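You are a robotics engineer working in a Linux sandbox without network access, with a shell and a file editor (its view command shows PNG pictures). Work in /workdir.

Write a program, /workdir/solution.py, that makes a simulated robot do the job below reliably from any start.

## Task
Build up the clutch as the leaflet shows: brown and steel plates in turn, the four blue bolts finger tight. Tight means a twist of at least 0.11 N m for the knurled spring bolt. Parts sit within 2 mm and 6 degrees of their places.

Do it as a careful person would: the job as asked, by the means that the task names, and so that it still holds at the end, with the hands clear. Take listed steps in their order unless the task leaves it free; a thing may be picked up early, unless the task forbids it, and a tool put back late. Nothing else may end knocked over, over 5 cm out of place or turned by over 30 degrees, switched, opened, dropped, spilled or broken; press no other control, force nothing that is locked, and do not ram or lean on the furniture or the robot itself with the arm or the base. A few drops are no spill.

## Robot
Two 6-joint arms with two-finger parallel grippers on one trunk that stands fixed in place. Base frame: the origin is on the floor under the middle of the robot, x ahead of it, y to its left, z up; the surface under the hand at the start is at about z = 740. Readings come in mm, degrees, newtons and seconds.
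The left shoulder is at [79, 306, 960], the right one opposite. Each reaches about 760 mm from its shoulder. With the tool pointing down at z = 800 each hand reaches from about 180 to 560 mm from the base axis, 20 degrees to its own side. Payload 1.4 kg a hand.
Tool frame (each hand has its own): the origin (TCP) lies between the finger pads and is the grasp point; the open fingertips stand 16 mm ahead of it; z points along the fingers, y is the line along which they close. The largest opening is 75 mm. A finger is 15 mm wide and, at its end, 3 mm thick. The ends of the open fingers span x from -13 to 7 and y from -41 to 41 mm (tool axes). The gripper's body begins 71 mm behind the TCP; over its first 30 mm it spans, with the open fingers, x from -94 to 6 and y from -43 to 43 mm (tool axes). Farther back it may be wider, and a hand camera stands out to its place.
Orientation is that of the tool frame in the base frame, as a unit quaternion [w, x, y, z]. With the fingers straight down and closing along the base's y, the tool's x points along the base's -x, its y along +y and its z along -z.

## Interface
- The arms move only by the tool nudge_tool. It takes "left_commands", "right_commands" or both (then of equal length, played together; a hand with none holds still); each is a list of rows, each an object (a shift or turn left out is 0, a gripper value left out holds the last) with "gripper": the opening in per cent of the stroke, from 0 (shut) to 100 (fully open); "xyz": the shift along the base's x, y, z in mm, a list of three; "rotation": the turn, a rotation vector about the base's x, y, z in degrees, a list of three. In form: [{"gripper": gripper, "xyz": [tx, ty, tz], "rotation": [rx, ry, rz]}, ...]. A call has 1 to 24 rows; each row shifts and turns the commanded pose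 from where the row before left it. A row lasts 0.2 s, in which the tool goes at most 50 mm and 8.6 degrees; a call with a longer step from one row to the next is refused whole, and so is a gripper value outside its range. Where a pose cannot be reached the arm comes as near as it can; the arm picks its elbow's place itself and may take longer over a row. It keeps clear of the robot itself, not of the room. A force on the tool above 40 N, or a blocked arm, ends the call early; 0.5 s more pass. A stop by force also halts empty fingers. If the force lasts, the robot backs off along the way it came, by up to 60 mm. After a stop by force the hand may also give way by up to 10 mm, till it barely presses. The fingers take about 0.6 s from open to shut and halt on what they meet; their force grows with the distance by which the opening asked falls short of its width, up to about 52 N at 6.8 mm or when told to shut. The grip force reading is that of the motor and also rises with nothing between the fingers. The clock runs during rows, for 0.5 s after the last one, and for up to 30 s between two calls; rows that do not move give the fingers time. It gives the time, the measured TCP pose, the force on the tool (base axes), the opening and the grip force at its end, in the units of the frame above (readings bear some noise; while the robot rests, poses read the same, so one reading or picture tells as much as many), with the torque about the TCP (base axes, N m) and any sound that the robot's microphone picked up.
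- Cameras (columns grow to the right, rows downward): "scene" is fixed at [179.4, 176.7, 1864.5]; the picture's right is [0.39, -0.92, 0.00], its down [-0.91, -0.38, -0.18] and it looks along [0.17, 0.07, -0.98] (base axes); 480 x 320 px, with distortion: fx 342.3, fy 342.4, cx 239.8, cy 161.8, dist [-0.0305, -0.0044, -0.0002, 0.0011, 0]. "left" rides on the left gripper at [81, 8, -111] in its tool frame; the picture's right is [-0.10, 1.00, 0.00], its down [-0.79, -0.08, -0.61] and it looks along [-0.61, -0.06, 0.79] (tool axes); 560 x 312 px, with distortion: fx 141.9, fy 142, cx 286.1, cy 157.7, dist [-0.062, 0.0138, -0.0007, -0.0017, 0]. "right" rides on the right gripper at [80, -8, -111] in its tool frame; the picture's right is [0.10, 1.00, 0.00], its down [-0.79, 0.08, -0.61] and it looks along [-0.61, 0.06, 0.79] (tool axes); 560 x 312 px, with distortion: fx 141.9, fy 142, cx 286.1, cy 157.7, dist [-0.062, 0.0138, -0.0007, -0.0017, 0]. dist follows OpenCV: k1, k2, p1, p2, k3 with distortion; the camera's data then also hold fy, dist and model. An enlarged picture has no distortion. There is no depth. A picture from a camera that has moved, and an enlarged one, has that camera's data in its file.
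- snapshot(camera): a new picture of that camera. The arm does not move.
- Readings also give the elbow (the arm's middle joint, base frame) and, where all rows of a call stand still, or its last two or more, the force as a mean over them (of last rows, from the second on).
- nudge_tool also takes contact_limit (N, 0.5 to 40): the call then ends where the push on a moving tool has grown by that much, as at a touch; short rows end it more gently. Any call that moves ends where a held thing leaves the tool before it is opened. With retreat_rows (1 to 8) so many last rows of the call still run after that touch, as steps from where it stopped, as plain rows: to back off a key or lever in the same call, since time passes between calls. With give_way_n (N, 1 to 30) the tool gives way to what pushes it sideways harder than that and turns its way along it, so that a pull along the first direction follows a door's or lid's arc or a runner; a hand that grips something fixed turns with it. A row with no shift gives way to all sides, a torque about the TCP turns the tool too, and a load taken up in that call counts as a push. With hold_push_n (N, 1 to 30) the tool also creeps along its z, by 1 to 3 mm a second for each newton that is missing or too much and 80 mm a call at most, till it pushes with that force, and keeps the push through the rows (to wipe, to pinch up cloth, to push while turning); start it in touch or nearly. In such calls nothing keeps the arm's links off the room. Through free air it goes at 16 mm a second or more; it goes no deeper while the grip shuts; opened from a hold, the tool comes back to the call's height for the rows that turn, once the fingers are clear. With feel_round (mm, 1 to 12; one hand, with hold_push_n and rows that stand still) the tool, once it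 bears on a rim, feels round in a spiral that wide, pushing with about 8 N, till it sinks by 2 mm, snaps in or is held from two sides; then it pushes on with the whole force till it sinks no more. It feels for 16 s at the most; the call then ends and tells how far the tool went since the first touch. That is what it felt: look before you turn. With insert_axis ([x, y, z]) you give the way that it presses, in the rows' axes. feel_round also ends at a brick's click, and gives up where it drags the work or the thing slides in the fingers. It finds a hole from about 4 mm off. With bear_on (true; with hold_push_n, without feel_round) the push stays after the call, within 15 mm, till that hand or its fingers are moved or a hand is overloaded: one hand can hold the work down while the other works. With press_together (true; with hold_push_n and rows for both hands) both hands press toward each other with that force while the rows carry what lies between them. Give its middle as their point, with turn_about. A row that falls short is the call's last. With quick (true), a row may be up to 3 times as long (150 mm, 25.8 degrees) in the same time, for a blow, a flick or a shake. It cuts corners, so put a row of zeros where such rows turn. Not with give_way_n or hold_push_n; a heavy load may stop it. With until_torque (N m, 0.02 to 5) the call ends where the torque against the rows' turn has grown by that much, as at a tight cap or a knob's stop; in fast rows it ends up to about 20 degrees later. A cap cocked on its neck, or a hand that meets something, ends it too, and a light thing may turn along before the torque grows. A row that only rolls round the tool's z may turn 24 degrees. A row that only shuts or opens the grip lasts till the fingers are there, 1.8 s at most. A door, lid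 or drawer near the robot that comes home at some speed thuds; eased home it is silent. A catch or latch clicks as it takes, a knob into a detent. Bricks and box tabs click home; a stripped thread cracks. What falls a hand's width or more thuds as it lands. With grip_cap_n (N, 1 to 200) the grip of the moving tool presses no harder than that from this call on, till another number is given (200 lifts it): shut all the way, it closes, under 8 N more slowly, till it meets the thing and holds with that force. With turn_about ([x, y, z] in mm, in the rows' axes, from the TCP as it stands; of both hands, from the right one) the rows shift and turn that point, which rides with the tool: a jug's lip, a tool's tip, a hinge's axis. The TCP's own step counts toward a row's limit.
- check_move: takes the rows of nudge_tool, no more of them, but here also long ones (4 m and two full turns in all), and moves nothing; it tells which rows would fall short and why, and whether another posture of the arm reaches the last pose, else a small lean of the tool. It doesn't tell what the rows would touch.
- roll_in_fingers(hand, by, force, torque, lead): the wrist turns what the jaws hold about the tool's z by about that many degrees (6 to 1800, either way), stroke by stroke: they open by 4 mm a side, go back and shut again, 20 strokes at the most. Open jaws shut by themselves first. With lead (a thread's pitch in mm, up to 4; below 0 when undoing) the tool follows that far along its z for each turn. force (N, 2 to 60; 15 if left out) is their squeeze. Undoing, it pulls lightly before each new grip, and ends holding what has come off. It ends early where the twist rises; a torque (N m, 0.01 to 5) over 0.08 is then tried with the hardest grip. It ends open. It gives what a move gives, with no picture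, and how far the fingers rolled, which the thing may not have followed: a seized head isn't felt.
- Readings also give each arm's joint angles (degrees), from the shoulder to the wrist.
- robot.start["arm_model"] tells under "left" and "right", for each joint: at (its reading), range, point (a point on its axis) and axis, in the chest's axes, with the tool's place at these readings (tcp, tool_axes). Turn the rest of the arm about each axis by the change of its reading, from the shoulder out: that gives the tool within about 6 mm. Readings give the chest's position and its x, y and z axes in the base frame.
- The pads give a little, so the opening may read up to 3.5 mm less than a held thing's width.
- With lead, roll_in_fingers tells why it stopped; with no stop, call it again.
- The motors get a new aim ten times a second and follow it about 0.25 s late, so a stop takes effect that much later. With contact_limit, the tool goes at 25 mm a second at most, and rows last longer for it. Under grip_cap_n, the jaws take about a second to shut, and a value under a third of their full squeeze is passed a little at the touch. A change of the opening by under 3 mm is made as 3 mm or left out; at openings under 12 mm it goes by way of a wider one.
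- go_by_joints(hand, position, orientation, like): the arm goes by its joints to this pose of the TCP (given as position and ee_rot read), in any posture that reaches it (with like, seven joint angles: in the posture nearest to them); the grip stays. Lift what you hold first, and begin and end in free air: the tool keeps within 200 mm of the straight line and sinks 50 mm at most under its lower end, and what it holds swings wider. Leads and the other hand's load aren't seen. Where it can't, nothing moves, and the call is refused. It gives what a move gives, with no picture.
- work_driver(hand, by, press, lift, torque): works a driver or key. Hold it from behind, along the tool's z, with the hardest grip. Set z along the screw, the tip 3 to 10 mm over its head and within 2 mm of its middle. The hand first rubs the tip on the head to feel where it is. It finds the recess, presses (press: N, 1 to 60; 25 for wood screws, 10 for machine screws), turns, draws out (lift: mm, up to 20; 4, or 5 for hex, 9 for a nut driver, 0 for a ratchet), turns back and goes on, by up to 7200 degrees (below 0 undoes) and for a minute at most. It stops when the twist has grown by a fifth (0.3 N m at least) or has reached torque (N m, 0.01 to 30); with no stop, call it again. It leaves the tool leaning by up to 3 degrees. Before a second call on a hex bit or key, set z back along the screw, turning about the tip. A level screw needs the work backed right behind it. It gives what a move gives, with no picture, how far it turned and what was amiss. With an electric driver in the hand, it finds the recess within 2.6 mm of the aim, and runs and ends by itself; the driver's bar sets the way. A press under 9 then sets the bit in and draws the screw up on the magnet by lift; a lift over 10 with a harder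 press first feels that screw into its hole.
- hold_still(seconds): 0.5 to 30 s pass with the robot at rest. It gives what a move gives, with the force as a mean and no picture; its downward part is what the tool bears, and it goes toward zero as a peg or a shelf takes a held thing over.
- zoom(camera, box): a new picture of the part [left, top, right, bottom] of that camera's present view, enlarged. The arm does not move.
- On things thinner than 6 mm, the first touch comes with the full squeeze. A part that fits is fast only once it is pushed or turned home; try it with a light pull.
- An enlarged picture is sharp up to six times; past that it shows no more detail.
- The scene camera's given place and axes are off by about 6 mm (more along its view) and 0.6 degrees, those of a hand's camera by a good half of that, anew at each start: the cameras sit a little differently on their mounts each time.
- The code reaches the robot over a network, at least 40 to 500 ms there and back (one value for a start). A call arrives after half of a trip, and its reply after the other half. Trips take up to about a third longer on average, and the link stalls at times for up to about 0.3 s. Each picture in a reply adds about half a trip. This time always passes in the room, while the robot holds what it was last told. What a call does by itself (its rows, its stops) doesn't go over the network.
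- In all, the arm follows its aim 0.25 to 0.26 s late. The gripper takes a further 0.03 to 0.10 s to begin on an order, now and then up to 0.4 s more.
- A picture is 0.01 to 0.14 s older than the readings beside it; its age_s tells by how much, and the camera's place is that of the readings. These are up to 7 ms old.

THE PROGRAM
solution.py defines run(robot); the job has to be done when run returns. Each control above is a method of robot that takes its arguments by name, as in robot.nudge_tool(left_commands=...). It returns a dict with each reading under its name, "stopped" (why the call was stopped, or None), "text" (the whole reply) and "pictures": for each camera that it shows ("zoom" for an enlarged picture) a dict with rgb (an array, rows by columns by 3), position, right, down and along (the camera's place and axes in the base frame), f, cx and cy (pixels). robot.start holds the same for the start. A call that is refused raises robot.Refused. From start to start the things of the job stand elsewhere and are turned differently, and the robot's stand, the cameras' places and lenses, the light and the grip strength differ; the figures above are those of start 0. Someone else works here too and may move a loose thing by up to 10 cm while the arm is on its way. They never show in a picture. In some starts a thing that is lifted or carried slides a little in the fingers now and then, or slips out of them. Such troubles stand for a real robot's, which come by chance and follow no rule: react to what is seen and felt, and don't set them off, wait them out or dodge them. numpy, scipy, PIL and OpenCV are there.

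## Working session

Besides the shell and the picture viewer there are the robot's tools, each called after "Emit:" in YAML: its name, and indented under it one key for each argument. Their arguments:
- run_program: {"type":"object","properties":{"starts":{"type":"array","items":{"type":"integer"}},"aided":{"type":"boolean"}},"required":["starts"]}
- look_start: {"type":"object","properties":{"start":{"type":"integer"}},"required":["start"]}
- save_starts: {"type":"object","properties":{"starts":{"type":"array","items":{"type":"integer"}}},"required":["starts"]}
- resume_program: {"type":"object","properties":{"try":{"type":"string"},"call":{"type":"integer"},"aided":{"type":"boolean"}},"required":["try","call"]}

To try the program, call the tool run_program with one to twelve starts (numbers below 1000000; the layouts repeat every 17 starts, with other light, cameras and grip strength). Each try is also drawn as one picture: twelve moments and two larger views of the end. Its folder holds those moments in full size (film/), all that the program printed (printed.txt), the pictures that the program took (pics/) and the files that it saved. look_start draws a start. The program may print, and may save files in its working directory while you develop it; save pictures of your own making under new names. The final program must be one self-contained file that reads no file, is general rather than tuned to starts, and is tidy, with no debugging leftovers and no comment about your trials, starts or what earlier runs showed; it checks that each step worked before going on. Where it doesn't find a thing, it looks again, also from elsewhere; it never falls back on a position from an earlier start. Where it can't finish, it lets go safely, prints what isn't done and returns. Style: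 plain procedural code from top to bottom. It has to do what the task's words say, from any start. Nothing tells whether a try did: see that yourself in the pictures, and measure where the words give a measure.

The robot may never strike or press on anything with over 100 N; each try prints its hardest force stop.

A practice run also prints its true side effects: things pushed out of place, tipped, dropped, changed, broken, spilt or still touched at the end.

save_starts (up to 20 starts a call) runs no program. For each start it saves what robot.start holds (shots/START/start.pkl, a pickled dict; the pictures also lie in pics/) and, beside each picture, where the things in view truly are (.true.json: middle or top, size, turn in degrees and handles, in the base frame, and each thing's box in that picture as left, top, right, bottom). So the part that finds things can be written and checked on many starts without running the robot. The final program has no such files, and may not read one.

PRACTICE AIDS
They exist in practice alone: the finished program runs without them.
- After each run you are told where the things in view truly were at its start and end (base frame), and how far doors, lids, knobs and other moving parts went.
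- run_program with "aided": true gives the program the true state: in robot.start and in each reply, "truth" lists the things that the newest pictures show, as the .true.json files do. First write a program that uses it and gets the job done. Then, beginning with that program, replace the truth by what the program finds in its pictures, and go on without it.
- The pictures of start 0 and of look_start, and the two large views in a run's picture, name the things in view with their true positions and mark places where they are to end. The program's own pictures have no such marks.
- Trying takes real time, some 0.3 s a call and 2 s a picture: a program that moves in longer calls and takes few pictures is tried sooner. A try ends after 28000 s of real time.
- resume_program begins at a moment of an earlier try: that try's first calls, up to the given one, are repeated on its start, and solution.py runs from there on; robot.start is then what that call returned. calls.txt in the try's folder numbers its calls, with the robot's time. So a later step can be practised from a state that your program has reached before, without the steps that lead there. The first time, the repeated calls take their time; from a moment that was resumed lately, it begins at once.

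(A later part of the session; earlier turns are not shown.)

```bash
cd /workdir && cat src/ha_seat.py src/i_bolts.py src/j_main.py
```

```text
# ---------------------------------------------------------------- checking that a part sits

def tipped(direction, angle):
    """A turn that raises the side toward `direction`."""
    return exp6(np.r_[0, 0, 0, polar(angle, direction - 90)])


def see_seat(bot, name, spot, height):
    """A picture of the basket from the builder's hand, and the part's seat in it."""
    part, basket = KINDS[name], locate(bot, "basket")
    view = see_basket(bot, 12, outline(bot["shift"][BUILDER] @ basket, 40, height, height + part["top"] + 12))
    return view, bot["shift"][BUILDER] @ basket @ flat(*spot, height)


def sits(view, name, seat, doubt):
    """Whether the picture shows the part level on its seat, with this much less of its outline than a sure find."""
    part = KINDS[name]
    fits = [refit(view, part["bare"], seat @ flat(0, 0, 0, yaw), (0.7, 0.7, 1, 1, 1, 2), first=(5, 4)) for yaw in ((0,) if part["period"] else part["yaws"])]
    pose, share = max(fits, key=lambda fit: fit[1])
    off = inv(seat) @ pose
    draw(view, part["bare"], pose, share, name)
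    say('SEAT', name, share, log6(off))
    return share > part["sure"] - doubt and abs(off[2, 3]) < 1.7 and tilt_of(off) < 2.5 and right_metal(view, part, pose)


def hang_of(view, name, seat):
    """The pose, in its seat's frame, of a part that hangs on its guide; None if the picture shows no such part."""
    part = KINDS[name]
    room = max(8.0, part["mouth"] + 2 - (seat[2, 3] - TABLE))
    steepest = 12 if part["radius"] > 30 else 36 if part["top"] < 5 else 9
    guesses = [seat @ flat(0, 0, lift) @ tipped(direction, angle) for lift in np.linspace(2, room, int(room / 5) + 2)
               for angle in np.linspace(0, steepest, 4) for direction in range(0, 360 if angle else 1, 45)]
    found = [pair for T in guesses for pair in shifted_poses(view, visible(view, part["bare"], T), T, 12, 1)]
    fits = [refit(view, part["bare"], T, (2, 2, 4, 5, 5, 3), first=(9, 6, 5)) for _, T in sorted(found, key=lambda pair: -pair[0])[:12]]
    pose, share = max(fits, key=lambda fit: fit[1], default=(seat, 0.0))
    draw(view, part["bare"], pose, share, name)
    say('HANG', name, share, log6(inv(seat) @ pose))
    return inv(seat) @ pose if share > part["sure"] - 0.15 and right_metal(view, part, pose) else None


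def press_home(bot, name, spot, height, hang):
    """Presses with the shut fingertips on the high side of a part that hangs."""
    part, hand = KINDS[name], BUILDER
    seat = locate(bot, "basket") @ flat(*spot, height)
    high = bearing_of(-hang[:3, 2])
    tips = {"tip": 0.0, "touch": 0.05, "offset": 0.0}
    _, inner, outer, _, top = max(part["solids"], key=lambda solid: solid[2])
    radius = 0.0 if outer < 5 else max(outer - 7, (inner + outer) / 2 + 0.5, 0.8 * outer)
    options = []
    for aside in range(-180, 180, 15):
        point = apply(hang, hang[:3, :3].T @ polar(radius, high + aside) + [0, 0, top])
        site = site_at(bot, hand, seat @ flat(*point[:2], max(top, point[2] - 8)), 0.0)
        lower = radius * np.sin(np.radians(tilt_of(hang))) * (1 - np.cos(np.radians(aside)))
        for lean in range(8, 53, 8) if lower < 0.3 * radius * np.sin(np.radians(tilt_of(hang))) + 0.5 else ():
            options += [(cost + lean + 40 * lower, lean, turn, tuple(point)) for turn, cost in turn_costs(hand, site, grasp_pose(tips, 0, lean), 15).items()]
    cost, lean, turn, point = min(options)
    say('tamp', cost, lean, turn, np.array(point), high, tilt_of(hang))
    if cost > OUT_OF_REACH:
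        raise RuntimeError(f"the {name} hangs out of reach")
    touch = seat @ frame(point) @ grasp_pose(tips, turn, lean)
    over = max(12.0, POST_TOP + 4 - height - point[2])
    travel(bot, hand, raised(bot["shift"][hand] @ touch, over + 15), 0)

    def sight():
        see_seat(bot, name, spot, height)
        return {"goal": bot["shift"][hand] @ touch, "up": bot["shift"][hand][:3, 2], "point": [FINGER_FRONT, 0, FINGER_END]}

    seen = steer(bot, hand, sight, 4.0, over, 1.4, (-2.5, 2.5))
    sent, depth = bot["pose"][hand], -miss_of(bot, hand, seen)[1]
    while depth < min(point[2] - top + 5, 20) and (bot["pose"][hand] - sent)[2, 3] < 7:
        lower = raised(sent, -4, seen["up"])
        move(bot, hand, [(lower, 2)], origin=sent)
        sent, depth = lower, depth + 4
        say('   press', depth, (bot["pose"][hand] - sent)[:3, 3], bot['reply'][hand + '_wrist_force'])
    lift(bot, hand, 60, seen["up"], sent)


def settle(bot, name, spot, height):
    """Sees to it that the part that was let go sits.  Tells whether it does."""
    for attempt in range(5):
        view, seat = see_seat(bot, name, spot, height)
        if sits(view, name, seat, 0.12 + 0.02 * attempt):
            return True
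        hang = hang_of(view, name, seat)
        if hang is None or (abs(hang[2, 3]) < 1.7 and tilt_of(hang) < 2.5):
            watch_from(bot, BUILDER, seat[:2, 3] + [(0, 0), (0, 90), (0, -90)][attempt % 3], 60)
        elif KINDS[name]["period"] and abs(wrap(yaw_of(hang), KINDS[name]["period"])) > 4 and hang[2, 3] > 6:
            break
        else:
            press_home(bot, name, spot, height, hang)
    return False


# ---------------------------------------------------------------- turning the bolts
# A stroke is a list of tool poses round a post, for fingertips at the level of the post's foot.

BOSS_TOP = 69.0
LEAST_TWIST = 0.11
LIGHT_GRIP, FIRM_GRIP = 14, 40


def bolt_height(bot, post, guesses):
    """The height of the bolt's head over the table, from a picture; None if it isn't seen in the post."""
    view = see_basket(bot, 12, outline(bot["shift"][BUILDER] @ post, 12, BOLT_TIGHT, max(guesses) + 14))
    axis = bot["shift"][BUILDER] @ post
    view["hidden"] = covering(bot, BUILDER, with_held=False)
    pose, share = max([refit(view, bolt_shape, axis @ flat(0, 0, guess), (0.25, 0.25, 3, 0.3, 0.3, 1), first=(6, 5)) for guess in guesses],
                      key=lambda fit: fit[1])
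    off = (inv(axis) @ pose)[:3, 3]
    draw(view, bolt_shape, pose, share, 'bolt')
    say('   bolt', share, off)
    return off[2] if share > 0.5 and np.hypot(*off[:2]) < 2.5 and BOLT_TIGHT - 2 < off[2] < 81 else None


def find_head(bot, spot):
    """Like bolt_height, for a bolt at any depth, with more looks from other sides if need be."""
    post = locate(bot, "basket") @ flat(*spot, 0)
    head = bolt_height(bot, post, np.arange(BOLT_TIGHT, 80, 2))
    for aside in [(0, 0), (0, 90), (0, -90)]:
        if head is None:
            watch_from(bot, BUILDER, post[:2, 3] + aside, 60)
            head = bolt_height(bot, post, np.arange(BOLT_TIGHT, 80, 2))
    return head


def plan_stroke(bot, post):
    """The longest easy clockwise stroke round the post, and its angle."""
    axis = bot["shift"][BUILDER] @ post
    toward = bearing_of(axis[:3, 3], shoulder(BUILDER)) - yaw_of(axis)
    options = []
    for lean in range(12, 57, 4):
        ends = []
        for way in (1, -1):
            for swing in range(0, 76, 4):
                T = axis @ flat(0, 0, 80) @ grasp_pose(FINGERTIPS, toward + way * swing, lean)
                if joint_margin(BUILDER, T) < 7 or inverse(BUILDER, T)[2] < 47 or apply(T, CAMERA_BODY)[0] < TRUNK_FRONT:
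                    break
            ends.append(swing - 4)
        options.append((sum(ends) - 1.3 * lean, lean, ends))
    _, lean, (before, after) = max(options)
    if before + after < 20:
        raise RuntimeError("the bolt is out of reach")
    say('stroke', lean, before, after)
    headings = np.linspace(toward + before, toward - after, int(np.ceil((before + after) / 34)) + 1)
    return [post @ grasp_pose(FINGERTIPS, heading, lean) for heading in headings], before + after


def stroke_sighting(bot, pose, height):
    return {"goal": bot["shift"][BUILDER] @ raised(pose, height), "up": bot["shift"][BUILDER][:3, 2], "point": [0, 0, FINGER_END]}


def learn_stroke(bot, stroke, height, opening):
    """Swings the empty hand over the bolt.  Gives where it has to be sent for each pose of the stroke, and where it is sent now."""
    def sight(pose=stroke[0]):
        see_basket(bot, 20)
        return stroke_sighting(bot, pose, height)

    travel(bot, BUILDER, stroke_sighting(bot, stroke[0], height)["goal"], opening)
    path = [steer(bot, BUILDER, sight, 0.0, 13.0, 3.0, (-2.0, 3.0), 3.0)["goal"]]
    sent = bot["pose"][BUILDER]
    for before, pose in zip(stroke, stroke[1:]):
        goal = path[-1] @ inv(before) @ pose
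        move(bot, BUILDER, [(goal, 12)], origin=sent)
        sent = goal
        shift, turn = difference(bot["pose"][BUILDER], sight(pose)["goal"])
        say('   learn', shift, turn)
        path.append(frame(goal[:3, 3] + shift, exp6(np.r_[0, 0, 0, turn])[:3, :3] @ goal[:3, :3]))
    return path, sent


def twist_on(bot, post):
    """The torque with which the bolt bears against the hand, about the post, with the joints' friction in it."""
    axis, reply = bot["shift"][BUILDER] @ post, bot["reply"]
    lever = (bot["pose"][BUILDER] - axis)[:3, 3] / 1000
    return float((np.array(reply[BUILDER + "_moment"]) + np.cross(lever, reply[BUILDER + "_wrist_force"])) @ axis[:3, 2])


def swing(bot, sent, poses, squeeze):
    """Grips the bolt and turns the hand through the poses.  The fingers may slide round the head.  Gives where the hand is sent now."""
    rows = [grip_row(0)] + rows_through(sent, [(T, 12) for T in poses]) + [STILL] * 3
    stopped = play(bot, BUILDER, rows, grip_cap_n=squeeze)
    if stopped and "left the tool" not in stopped:
        raise RuntimeError(f"the {BUILDER} arm stopped: {stopped}")
    return bot["pose"][BUILDER] if stopped else poses[-1]


def swing_back(bot, sent, passed, start, width):
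    """Lets go of the bolt, swings back over the poses that were passed, well over the boss, and comes down at the start."""
    rows = rows_through(sent, [(raised(T, 16), 8) for T in [sent] + passed[::-1]] + way_down(BUILDER, start, 16))
    rows[3].update(grip_row(width + 14))
    send(bot, BUILDER, [grip_row(width + 4)] + rows + [STILL])


def tighten(bot, spot, head):
    """Turns the bolt that stands in a post, stroke by stroke, till it is down and a firm grip has twice felt it tight."""
    post, width = locate(bot, "basket") @ flat(*spot, 0), KINDS["bolt"]["width"]
    stroke, angle = plan_stroke(bot, post)
    learned, sent = learn_stroke(bot, stroke, head + 19, width + 14)
    start = raised(learned[0], -16.5)
    move(bot, BUILDER, [(T, 12) for T in learned[-2:0:-1]] + way_down(BUILDER, start, 16), origin=sent)
    free, felt, doubts = [], 0, 0

    def sight():
        nonlocal head, doubts
        seen = bolt_height(bot, post, head + np.array([0, -2, 2]))
        head, doubts = (head, doubts + 1) if seen is None else ((head + seen) / 2, doubts)
        return stroke_sighting(bot, stroke[0], max(head + 2.5, BOSS_TOP + 2))

    for count in range(int(360 * 11 / angle)):
        goal = steer(bot, BUILDER, sight, 0.0, 15.0, 3.0, (-1.8, 1.8), 4.0)["goal"]
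        sent = bot["pose"][BUILDER]
        start = frame((sent + goal)[:3, 3] / 2, goal[:3, :3])
        path = [frame((goal - learned[0])[:3, 3]) @ T for T in learned[1:]]
        if head > BOLT_TIGHT + 1.5 and count < 360 * 8 / angle or not free:
            made, sent = len(path), swing(bot, sent, path, LIGHT_GRIP)
            free.append(twist_on(bot, post))
            say('  stroke', count, 'head', head, 'twist', free[-1], bot['opening'][BUILDER], bot['reply']['left_finger_force'], (bot['pose'][BUILDER] - path[-1])[:3, 3], bot['reply']['left_wrist_force'])
        else:
            for made in range(1, len(path) + 1):
                sent = swing(bot, sent, [path[made - 1]], FIRM_GRIP)
                twist = twist_on(bot, post) - np.clip(np.median(free), -0.05, 0.15)
                say('  firm', count, made, 'head', head, 'twist', twist, bot['opening'][BUILDER], bot['reply']['left_finger_force'], (bot['pose'][BUILDER] - path[made - 1])[:3, 3], np.linalg.norm(difference(bot['pose'][BUILDER], path[made - 1])[1]))
                if twist > 1.4 * LEAST_TWIST and bot["opening"][BUILDER] > width - 4 and head < BOLT_TIGHT + 1.3:
                    felt += 1
                    break
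        if bot["opening"][BUILDER] > width - 4:
            head, doubts = max(BOLT_TIGHT, head - angle / 360 * made / len(path)), max(0, doubts - 1)
        else:
            doubts += 2
        if felt == 2 or doubts > 5:
            break
        swing_back(bot, sent, path[:made - 1], start, width)
    send(bot, BUILDER, [grip_row(width + 4)])
    lift(bot, BUILDER, 50, bot["shift"][BUILDER][:3, 2], sent)
    if felt < 2:
        raise RuntimeError("the bolt doesn't get tight")


# ---------------------------------------------------------------- the job

MOST_TROUBLES = 10
MOST_ACTIONS = 30


def recover(bot):
    """After a trouble: lifts the hands clear, and makes sure of where the basket and the green tray stand."""
    for hand in SIDE:
        if bot["pose"][hand][2, 3] < CARRY_HEIGHT + 10:
            if not bot["held"][hand] and bot["opening"][hand] > 4:
                send(bot, hand, [grip_row(bot["opening"][hand] + 6)])
            lift(bot, hand, max(20.0, CARRY_HEIGHT + 25 - bot["pose"][hand][2, 3]))
    check_landmarks(bot)


def fetch(bot, name, spot, troubles):
    """Takes the next part of this kind: into the builder's hand, or else to a place where the builder can take it."""
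    plan = pick(bot, *whereabouts(bot, name, troubles), basket_target(bot, KINDS[name], spot))
    if plan["target"] is None:
        lay_down(bot, plan["hand"])
    elif not plan["target"]["guided"]:
        set_down(bot, plan["hand"], plan["target"])


def finish(bot, name, spot, height):
    """Tells whether the part that was let go over its seat sits there, after pressing or turning it home."""
    if apart(bot["pose"][BUILDER], locate(bot, "basket")) > 140:
        watch_from(bot, BUILDER, locate(bot, "basket")[:2, 3], 60)
    if name == "bolt":
        head = find_head(bot, spot)
        if head is None:
            return False
        tighten(bot, spot, head)
    return settle(bot, name, spot, height)


def build_in(bot, name, spot, height, errors):
    """Does one step of the leaflet, and tells whether it is done."""
    troubles, shaken, tries_with_grip = 0, False, 0
    bot["failed grips"] = []
    for _ in range(MOST_ACTIONS):
        try:
            if shaken:
                recover(bot)
                shaken = False
            holder = next((hand for hand in SIDE if bot["held"][hand]), None)
            tries_with_grip = tries_with_grip + 1 if holder else 0
            if holder and bot["held"][holder]["for basket"] and tries_with_grip % 4 in (1, 2):
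                set_part(bot, BUILDER, basket_target(bot, KINDS[name], spot))
            elif holder:
                put_away(bot, holder)
            elif bot["loose"] is not None and np.linalg.norm((bot["loose"] - apply(locate(bot, "basket"), [*spot, 0]))[:2]) < 30 and finish(bot, name, spot, height):
                bot["loose"] = None
                return True
            else:
                fetch(bot, name, spot, troubles)
        except errors as trouble:
            print(f"{name}: {trouble}")
            trouble_hook(bot, name, trouble)
            troubles, shaken = troubles + 1, True
            if troubles > MOST_TROUBLES:
                break
    return False


def withdraw(bot, errors):
    """Puts down what the hands hold and takes them clear."""
    for hand in SIDE:
        for attempt in range(4):
            try:
                if attempt or bot["steps"]:
                    recover(bot)
                if bot["held"][hand]:
                    put_away(bot, hand)
                park(bot, hand)
                break
            except errors as trouble:
                print(f"{hand} hand: {trouble}")


def build(bot, errors):
    while bot["steps"] and build_in(bot, *bot["steps"][0], errors):
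        name, spot, height = bot["steps"].pop(0)
        bot["solids"] += [(spot, inner, outer, low + height, high + height) for _, inner, outer, low, high in KINDS[name]["solids"]]
        done_hook(bot, name, spot)
    withdraw(bot, errors)
    if bot["steps"]:
        print("Not built in:", ", ".join(step[0] for step in bot["steps"]))
    else:
        print("The clutch is built up and its four bolts are tight.")


def run(robot):
    bot, errors = connect(robot), (RuntimeError, ValueError, cv2.error, robot.Refused)
    for hand in SIDE:
        calibrate_mount(bot, hand)
    build(bot, errors)
```

```bash
cd /workdir && cat src/g_find.py src/ga_fallen.py
```

```text
# ---------------------------------------------------------------- finding things on the table

def middle_of(kind, T):
    return apply(T, [0, 0, (kind["low"] + kind["top"]) / 2])


def spots_round(middle, radius):
    """A grid of points that covers a disc of the table, as far as the arms can work there."""
    steps = np.arange(-radius, radius + 1, 16.0)
    spots = np.array([[x, y, 0] for x in steps for y in steps if np.hypot(x, y) <= radius]) + [middle[0], middle[1], TABLE]
    return spots[(spots[:, 0] > 150) & (spots[:, 0] < 820)]


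def cells_of(spots, eye, fineness, widest):
    """Splits the spots till each group looks small from the eye; gives each group's middle and half width."""
    low, high = spots.min(0), spots.max(0)
    middle, half = (low + high) / 2, (high - low).max() / 2 + 8
    if half < np.clip(fineness * np.linalg.norm(eye - middle), 9.0, widest):
        return [(middle, half)]
    side = spots[:, np.argmax(high - low)] < middle[np.argmax(high - low)]
    return cells_of(spots[side], eye, fineness, widest) + cells_of(spots[~side], eye, fineness, widest)


def proposals(view, kind, shift, spots, attitudes):
    """Poses near the spots where the picture looks like the kind in one of these attitudes over the table, each with its likeness."""
    eye, big = view["camera"][:3, 3], kind["radius"] > 30
    detail = 0.5 if not big else 1.5 if kind["fallen"] else 1.0
    height = np.mean([middle_of(kind, attitude)[2] for attitude in attitudes])
    spots = spots[in_picture(view, project(view, apply(shift, spots)))]
    found = []
    for middle, half in cells_of(spots, apply(inv(shift), eye), *((0.065, 150) if big else (0.12, 42))) if len(spots) else []:
        patch = close_up(view, apply(shift, middle + [0, 0, height]), 1.4 * half + kind["radius"] + kind["top"] / 2 + 12, detail)
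        for higher in (-14, 0, 14) if big and len(attitudes) == 1 and np.linalg.norm(eye - middle) < 350 else (0,):
            for attitude in attitudes:
                level, turned = shift @ frame(middle + attitude[:3, 3] + [0, 0, higher]), frame(R=attitude[:3, :3])
                edges = kind["rough"](apply(inv(level @ turned), eye))
                for likeness, pose in shifted_poses(patch, edges, level @ turned, 1.4 * half / detail, 4, 1.5):
                    point, origin = apply(inv(level), [pose[:3, 3], eye])
                    point = origin + (point - origin) * origin[2] / (origin[2] - point[2])
                    if np.abs(point).max() < half + 6 and likeness > 0.08:
                        found.append((likeness, level @ frame(point) @ turned))
    poses = []
    for likeness, T in sorted(found, key=lambda pair: -pair[0]):
        if all(np.linalg.norm((T - other)[:3, 3]) > min(kind["radius"], 22) + 4 for _, other in poses):
            poses.append((likeness, T))
    return poses


def right_metal(view, kind, T):
    """The bearing and the washer are alike but for the bearing's brass, which glare may hide on its face."""
    if "brass" not in kind:
        return True
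    wall = near_arc(13, kind["top"] / 2, ANY, apply(inv(T), view["camera"][:3, 3]))
    points = apply(T, np.vstack([arc(radius, kind["top"], ANY, step=3) for radius in (7, 9.5, 12)] + [wall])[:, :3])
    red, _, blue = sample(view["image"], project(view, points)[None])[0].T
    return kind["brass"] == (np.percentile((red - blue) / (red + blue + 20) * ~view["hidden"](points), 85) > 0.13)


def green_inside(view, T):
    """Whether most of the floor of a tray at T is green."""
    points = apply(T, [[x, y, 4] for x in range(-60, 61, 15) for y in range(-100, 101, 20)])
    red, green, blue = sample(view["image"], project(view, points)[None])[0].T
    return (green > 1.1 * np.maximum(red, blue)).mean() > 0.5


def examine(view, kind, guess):
    """The pose of a kind that may stand near the guess, and the share of its outline that shows there."""
    distance = np.linalg.norm((guess - view["camera"])[:3, 3])
    patch = close_up(view, middle_of(kind, guess), kind["radius"] + kind["top"] / 2 + 14, max(0.3, distance / view["f"]))
    if "tilt" in kind:
        starts = [guess @ flat(0, 0, 0, yaw) for yaw in kind["yaws"]]
        T, share = max([search(patch, kind["shape"], T, resting(T, 4, 0.3, 10), 4, enough=0.8, deep=False) for T in starts],
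                       key=lambda fit: fit[1])
    else:
        tilt = 8 if kind["fallen"] else 1.5
        T, share = search(patch, kind["shape"], guess, (8, 8, 5, tilt, tilt, 10), 4, kind["yaws"], 0.88)
    shown = edges_in_view(view, T, visible(view, kind["shape"], T))[0]
    whole = len(shown) > 0.4 * len(kind["shape"](apply(inv(T), view["camera"][:3, 3])))
    likely = green_inside(view, T) if kind["name"] == "green tray" else right_metal(patch, kind, T)
    return T, share if whole and likely else 0.0


def built_steps(bot):
    return STEPS[:len(STEPS) - len(bot["steps"])]


def wanted(bot, name):
    """How many of a kind should still stand on the table."""
    return 1 if "width" not in KINDS[name] else sum(step[0] == name for step in bot["steps"])


def find(bot, camera, view, names, spots, sought=None):
    """The things of these kinds that the picture shows near the spots, as (name, pose) in the frame of the readings.
    Of the sought kind a doubtful one is given if there is no sure one, unless a closer look has ruled it out."""
    shift, fits = bot["shift"][camera], []
    for name in names:
        upright = [flat(0, 0, KINDS[name]["rest"])]
        for _, guess in proposals(view, KINDS[name], shift, spots, upright)[:wanted(bot, name) + 4] if wanted(bot, name) else []:
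            built_in = any(apart(shift @ place, guess) < 60 for place in bot["places"]["basket"])
            if name == "basket" or not built_in:
                pose, share = examine(view, KINDS[name], guess)
                fits.append((share - KINDS[name]["sure"], name, pose))
    things = []
    for margin, name, pose in sorted(fits, key=lambda fit: -fit[0]):
        count = sum(other == name for other, _ in things)
        alone = all(apart(pose, T) > 14 or "green tray" in (name, other) for other, T in things)
        ruled_out = any(apart(shift @ T, pose) < 14 for other, T in bot["mistaken"] if other == name)
        if alone and count < wanted(bot, name) and (margin > 0 or (name == sought and margin > -0.2 and not count and not ruled_out)):
            things.append((name, pose))
    say('  find', camera, {n[:8]: (sum(t[0] == n for t in things), sorted([round(m + KINDS[n]['sure'], 2) for m, o, _ in fits if o == n])[::-1][:wanted(bot, n) + 1]) for n in names if wanted(bot, n)})
    return things


def note(bot, name, place):
    """Keeps a thing's place, in place of an older one near it; the one nearest to the builder comes first."""
    others = [T for T in bot["places"][name] if apart(T, place) > max(14, KINDS[name]["radius"])]
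    places = (others + [place])[-wanted(bot, name):]
    bot["places"][name] = sorted(places, key=lambda T: distance_from(BUILDER, T))


def forget(bot, name, place):
    bot["places"][name] = sorted(bot["places"][name], key=lambda T: apart(T, place))[1:]


def rule_out(bot, part, place):
    """Keeps in mind that a part is not to be had at a place."""
    bot["mistaken"].append((part["name"], place))
    if not part["fallen"]:
        forget(bot, part["name"], place)


def survey(bot, camera, names, spots, sought):
    """Notes where the camera finds things of these kinds."""
    view = panorama(bot, camera, apply(bot["shift"][camera], np.vstack([spots, spots + [0, 0, 60]])))
    if camera == "scene" and not bot["first scene"]:
        bot["first scene"] = view
    for name, pose in find(bot, camera, view, names, spots, sought) if view else []:
        place = inv(bot["shift"][camera]) @ pose
        note(bot, name, flat(*place[:2, 3], TABLE + KINDS[name]["rest"], yaw_of(place)))


def fit_landmark(bot, camera, name, radius, more=np.zeros((0, 3))):
    """A picture of the basket or the green tray, and its pose there; None in place of the pose if it isn't seen."""
    guess = bot["shift"][camera] @ bot["places"][name][0]
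    if name == "basket":
        shape, points = partial(basket_shape, solids=bot["solids"]), outline(guess, 62 + radius, 48, 72)
    else:
        shape, points = near_tray_shape, apply(guess, [[x * (70 + radius), y * (110 + radius), 6] for x in (-1, 0, 1) for y in (-1, 0, 1)])
    view = look(bot, camera, np.vstack([points, more]))
    view["hidden"] = covering(bot, camera, with_basket=name != "basket")
    spread, yaws = (8, 8, 8, 3, 3, 3), (0,) if radius < 20 else (0, -5, 5) if radius < 45 else (0, -6, 6, -12, 12, -18, 18)
    tops = [(KINDS[part]["shape"], flat(*spot, height)) for part, spot, height in built_steps(bot) if part in ("pressure plate", "bolt")]
    if name == "basket" and tops:
        pose, rough = search(view, partial(shape, tops=tops), guess, spread, radius, yaws, 0.75)
        pose, share = refit(view, shape, pose, spread, first=(4, 3)) if rough > 0.5 else (pose, rough)
    else:
        pose, share = search(view, shape, guess, spread, radius, yaws, 0.75 if name == "basket" else 0.95)
    shown = in_picture(view, project(view, apply(pose, shape(apply(inv(pose), view["camera"][:3, 3]))[:, :3]))).mean()
    draw(view, shape, pose, share, name)
    say('   ' + name, share, (log6(inv(guess) @ pose).round(2).tolist(), round(shown, 2)) if radius > 12 or share < 0.6 else '')
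    return view, pose if share > 0.55 and shown > (0.4 if share > 0.8 else 0.6) else None


def see_landmark(bot, hand, name, radius, more=np.zeros((0, 3))):
    """Looks at the basket or the green tray, to learn how this hand now sees the room.  Gives the picture, or None."""
    view, pose = fit_landmark(bot, hand, name, radius, more) if bot["places"][name] else (None, None)
    if pose is None:
        return None
    bot["shift"][hand] = bot["last shift"][hand, name] = pose @ inv(bot["places"][name][0])
    return {**view, "hidden": covering(bot, hand)}


def see_basket(bot, radius, more=np.zeros((0, 3))):
    view = see_landmark(bot, BUILDER, "basket", radius, more) or see_landmark(bot, BUILDER, "basket", 45, more)
    if view is None:
        raise RuntimeError("the basket is lost from sight")
    return view


def watch_from(bot, hand, point, lower=0.0):
    """Brings the hand's camera to where it looks down on a point of the table."""
    park(bot, OTHER[hand])
    heading = np.clip(bearing_of(point, shoulder(hand)), -45, 45)
    distance = np.linalg.norm(point[:2] - shoulder(hand)[:2])
    lean = np.clip((distance - 330) / 8, 0, 25)
    reach = np.clip(distance - 40 - 1.5 * lean, 300, 510)
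    travel(bot, hand, frame(shoulder(hand) + polar(reach, heading, -30 - lower), tool_rotation(heading, lean)), 0)


def survey_table(bot, name):
    """Looks for the large things, with the scene camera and then with the hands, till one of this kind is found."""
    spots = spots_round((480, 0), 800)
    for hand in SIDE:
        park(bot, hand)
    for camera, point in [("scene", None), (BUILDER, (360, 160)), (HELPER, (450, -100)), (BUILDER, (400, 520)), (BUILDER, (550, 120))]:
        names = [other for other in KINDS if other not in SMALL_PARTS and len(bot["places"][other]) < wanted(bot, other)]
        if camera in SIDE:
            watch_from(bot, camera, np.array(point, float))
            see_landmark(bot, camera, "basket", 45)
        survey(bot, camera, names, spots if point is None else spots_round(point, 330), name if "width" in KINDS[name] else None)
        if bot["places"][name]:
            return


def survey_tray(bot, name):
    """Looks for the small parts on and round the green tray, from one side after another, till one of this kind is found."""
    for hand, aside in [(BUILDER, (0, 0)), (BUILDER, (-30, 0)), (BUILDER, (60, 130)), (BUILDER, (90, -130)), (HELPER, (90, -100)), (BUILDER, (200, 0))]:
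        middle = locate(bot, "green tray")[:2, 3]
        watch_from(bot, hand, middle + aside)
        tray_gone = not see_landmark(bot, hand, "green tray", 45) and see_landmark(bot, hand, "basket", 45)
        names = SMALL_PARTS + ["green tray"] * bool(tray_gone)
        survey(bot, hand, names, spots_round(middle + np.array([40, 0]), 290 if any(aside) else 230), name)
        if bot["places"][name]:
            return


def survey_for(bot, name):
    """The places of the things of this kind; they are looked for if none is known."""
    if not bot["places"][name]:
        (survey_tray if name in SMALL_PARTS else survey_table)(bot, name)
    return bot["places"][name]


def locate(bot, name):
    """The place of the nearest thing of this kind."""
    if not survey_for(bot, name):
        raise RuntimeError(f"no {name} is to be seen")
    return bot["places"][name][0]


def check_landmarks(bot):
    """The scene camera tells whether the basket or the green tray has been moved.  It can't tell distances along its view."""
    for hand in SIDE:
        park(bot, hand)
    for name in [name for name in ("basket", "green tray") if bot["places"][name]]:
        old, eye, seen = bot["places"][name][0], bot["pose"]["scene"][:3, 3], fit_landmark(bot, "scene", name, 110)[1]
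        if seen is not None:
            ray = (seen[:3, 3] - eye) / np.linalg.norm(seen[:3, 3] - eye)
            say('   landmark', name, np.linalg.norm(np.cross(old[:3, 3] - eye, ray)), yaw_of(inv(old) @ seen))
            if np.linalg.norm(np.cross(old[:3, 3] - eye, ray)) > 14 or abs(yaw_of(inv(old) @ seen)) > 6:
                bot["places"][name], bot["last shift"] = [flat(*(eye + ray * (TABLE - eye[2]) / ray[2]), yaw_of(seen))], {}
                bot["shift"].update(dict.fromkeys(SIDE, np.eye(4)))


# ---------------------------------------------------------------- finding a part that has fallen

METAL = [0.5 * NOT_GREEN, 0.4 * PALE, -0.4 * LIGHT]
ROD_GLEAM = [((0, 0), 0, 2.9, 0.4, 35.6)]
BOLT_BODY = [((0, 0), 0, 2.85, -12.2, 0), ((0, 0), 0, 9.9, 0, 10.5)]
TUMBLED_SHAPES = {
    "push rod": [partial(turned_shape, solids=KINDS["push rod"]["solids"], colours=[colour]) for colour in METAL[:2]]
    + [partial(turned_shape, solids=ROD_GLEAM, colours=[0.4 * LIGHT])],
    "pusher": [partial(turned_shape, solids=KINDS["pusher"]["solids"], colours=[colour] * 3) for colour in METAL],
    "spring": [partial(spring_shape, lying=True)],
    "bolt": [partial(turned_shape, solids=BOLT_BODY, colours=[ANY, 0.5 * BLUE])]}
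STRIKING = ["brown plate", "steel plate", "pressure plate", "spring", "bolt"]


def lowest_of(part, T):
    return min(outline(T, outer, low, high)[:, 2].min() for _, _, outer, low, high in part["solids"])


def fallen_parts(name, tilt):
    """How a part is gripped that lies on a floor with this tilt, once for each way in which it may stand out from it.
    press: how far the fingertips are sent into the floor, so that they surely get under the part's middle."""
    tip, radius = KINDS[name]["tip"], KINDS[name]["radius"]
    part = {**KINDS[name], "fallen": True, "loose": 1.5, "pitch": 6.0, "gap": 12.0, "press": max(-tip, 7 - radius, 0.5), "tip": max(0.0, tip)}
    if name in TUMBLED_SHAPES:
        part["tilt"] = tilt
    if name == "pusher" and tilt > 90:
        part.update(width=25.6, tip=3.0, touch=7.6)
    if tilt == 0 or name not in TUMBLED_SHAPES:
        return [{**part, "shape": part["bare"], "rough": part["bare"] if name in SMALL_PARTS else part["rough"]}]
    return [{**part, "shape": shape, "rough": shape} for shape in TUMBLED_SHAPES[name]]


def attitudes_of(part, tilt, floor):
    """The poses of a part with this tilt that rests on a floor, with its middle over the origin."""
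    directions = range(0, 360, 45 if tilt < 20 else 20) if tilt % 180 else (0,)
    poses = [frame(R=rot(2, direction) @ rot(1, tilt)) @ frame(-middle_of(part, np.eye(4))) for direction in directions]
    return [raised(T, floor - lowest_of(part, T)) for T in poses]


def same_attitude(name, A, B):
    cosine = A[:3, 2] @ B[:3, 2]
    return (abs(cosine) if name in REVERSIBLE else cosine) > 0.94


def accounted_for(bot, eye, part, place):
    """Whether what an eye sees at this place is a thing that stands where it was laid out or built in."""
    small, ray = part["name"] in SMALL_PARTS, middle_of(part, place) - eye
    known = [(name, T) for name in KINDS for T in bot["places"][name] if "width" in KINDS[name]]
    known += [(name, locate(bot, "basket") @ flat(*spot, height)) for name, spot, height in built_steps(bot)]
    misses = [np.linalg.norm(np.cross(middle_of(KINDS[name], T) - eye, ray)) for name, T in known if (name in SMALL_PARTS) == small]
    return min(misses, default=np.inf) / np.linalg.norm(ray) < (10 if small else 28 * (tilt_of(place) < 9))


def right_colour(view, part, pose):
    """Tells bare steel from the trays' rails and sockets, and a bolt's blue top from its underside with the shank."""
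    if part["name"] == "bolt":
        points = outline(pose, 2, 9, 10.8) if tilt_of(pose) < 50 else outline(pose, 7, 3, 8)
        red, _, blue = sample(view["image"], project(view, points)[None])[0].astype(float).T
        return (blue > 1.3 * red).mean() > (0.8 if tilt_of(pose) < 50 else 0.5)
    if part["name"] not in ("push rod", "pusher", "washer"):
        return True
    points = np.vstack([outline(pose, (inner + outer) / 2, 0.2 * low + 0.8 * high, (low + high) / 2) for _, inner, outer, low, high in part["solids"]])
    colours = sample(view["image"], project(view, points)[None])[0].astype(float)
    return ((np.ptp(colours, axis=1) < 0.22 * colours.max(1) + 4) & (colours.max(1) > 55) & ~view["hidden"](points)).mean() > 0.7


def on_its_floor(part, place, eye, floor):
    """The place of a tumbled part, moved along the line of sight till it rests on a floor of about this height."""
    place = with_tilt(place, np.array([0, 0, 1.0]), part["tilt"])
    ray, lowest = middle_of(part, place) - eye, lowest_of(part, place) - TABLE
    return frame(ray * (np.clip(lowest, floor - 2 - 0.4 * floor, 1.3 * floor) - lowest) / ray[2]) @ place


def find_fallen(bot, camera, view, name, spots):
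    """What looks like parts of this kind that lie about near the spots, as (rating, part, place), the likeliest first."""
    back, found = inv(bot["shift"][camera]), []
    eye = apply(back, view["camera"][:3, 3])
    on_basket = np.linalg.norm(spots[:, :2] - locate(bot, "basket")[:2, 3], axis=1) < 66
    for floor, where in [(3, spots[~on_basket])] + [(48, spots[on_basket])] * (name in STRIKING):
        for tilt in KINDS[name]["tilts"]:
            for part in fallen_parts(name, tilt):
                guesses = [T for _, T in proposals(view, part, bot["shift"][camera], where, attitudes_of(part, tilt, floor))
                           if np.linalg.norm((where - middle_of(part, back @ T))[:, :2], axis=1).min() < 18]
                for guess in [T for T in guesses if not accounted_for(bot, eye, part, back @ T) and right_colour(view, part, T)][:3]:
                    pose, share = examine(view, part, guess)
                    if 0.2 < share < 0.8:
                        pose, share = max((pose, share), examine(view, part, pose), key=lambda fit: fit[1])
                    place = back @ pose
                    astray = max(0.0, abs(lowest_of(part, place) - TABLE - floor - 2) - 8)
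                    leaning = abs(wrap(tilt_of(place), 90)) > 12
                    if not accounted_for(bot, eye, part, place) and right_colour(view, part, pose) and abs(tilt_of(place) - tilt) < 32:
                        place = on_its_floor(part, place, eye, floor) if name in TUMBLED_SHAPES else place
                        found.append((share - 0.03 * astray - 0.07 * leaning, part, place))
    found.sort(key=lambda entry: -entry[0])
    say('  fallen', camera, name, len(spots), [(round(float(s), 2), (middle_of(KINDS[name], T) - [0, 0, TABLE]).round().tolist(), round(tilt_of(T))) for s, _, T in found[:4]])
    return [entry for entry in found if entry[0] > 0.4]


def changed(bot, view, spots):
    """Which spots the scene camera doesn't see, or sees otherwise than at first."""
    square = np.array([[x, y, 8.0] for x in range(-20, 21) for y in range(-20, 21)])
    first, now = [np.log(sample(softened(seen["image"]), project(seen, spots[:, None] + square)) + 20) for seen in (bot["first scene"], view)]
    ratio = (now - first - np.median(now - first, axis=1, keepdims=True))[:, np.abs(square).max(1) <= 10]
    return ((np.abs(ratio).max(2) > 0.15).mean(1) > 0.08) | view["hidden"](spots + [0, 0, 8])


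def seek_fallen(bot, name, points, radius):
    """Looks round these points for a part that lies about: with the scene camera, then with the hands from one side after
    another.  Gives the part and its place."""
    for hand in SIDE:
        park(bot, hand)
    spots = spots_round(np.mean(points, axis=0), 500)
    spots = spots[np.linalg.norm(spots[:, None, :2] - points, axis=2).min(1) < radius]
    camera, view, found = "scene", panorama(bot, "scene", spots), []
    if view and name in SMALL_PARTS and radius < 300:
        spots = spots[changed(bot, view, spots)]
    for point in [None] + [point + aside for aside in [(0, 0), (40, 110), (40, -110)] for point in points]:
        if point is not None:
            camera = BUILDER if distance_from(BUILDER, flat(*point, 0)) < 640 else HELPER
            watch_from(bot, camera, point)
            if not see_landmark(bot, camera, "basket", 45):
                see_landmark(bot, camera, "green tray", 45)
            view = panorama(bot, camera, apply(bot["shift"][camera], spots)) if len(spots) else None
        for rating, part, place in find_fallen(bot, camera, view, name, spots) if view else []:
            doubt = 0.15 * sum(other == name and apart(T, place) < 14 for other, T in bot["mistaken"])
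            found.append((rating - doubt - np.linalg.norm(place[:2, 3] - points, axis=1).min() / 2500, part, place))
        found.sort(key=lambda entry: -entry[0])
        if found and found[0][0] > (0.55 if name == "spring" else 0.68):
            break
    if not found or found[0][0] < 0.38:
        raise RuntimeError(f"the {name} is not to be found")
    return found[0][1:]


def whereabouts(bot, name, troubles):
    """The next part of this kind and its place.  One that has left the fingers has to be found before any other is taken."""
    if bot["loose"] is not None:
        return seek_fallen(bot, name, bot["loose"][None, :2], min(170 + 25 * troubles, 320))
    if survey_for(bot, name):
        return KINDS[name], bot["places"][name][0]
    last_seen = [T for other, T in bot["vacated"] + bot["mistaken"] if other == name][-2:]
    return seek_fallen(bot, name, np.array([T[:2, 3] for T in last_seen + bot["places"]["green tray"] + [locate(bot, "basket")]]), 200)
```

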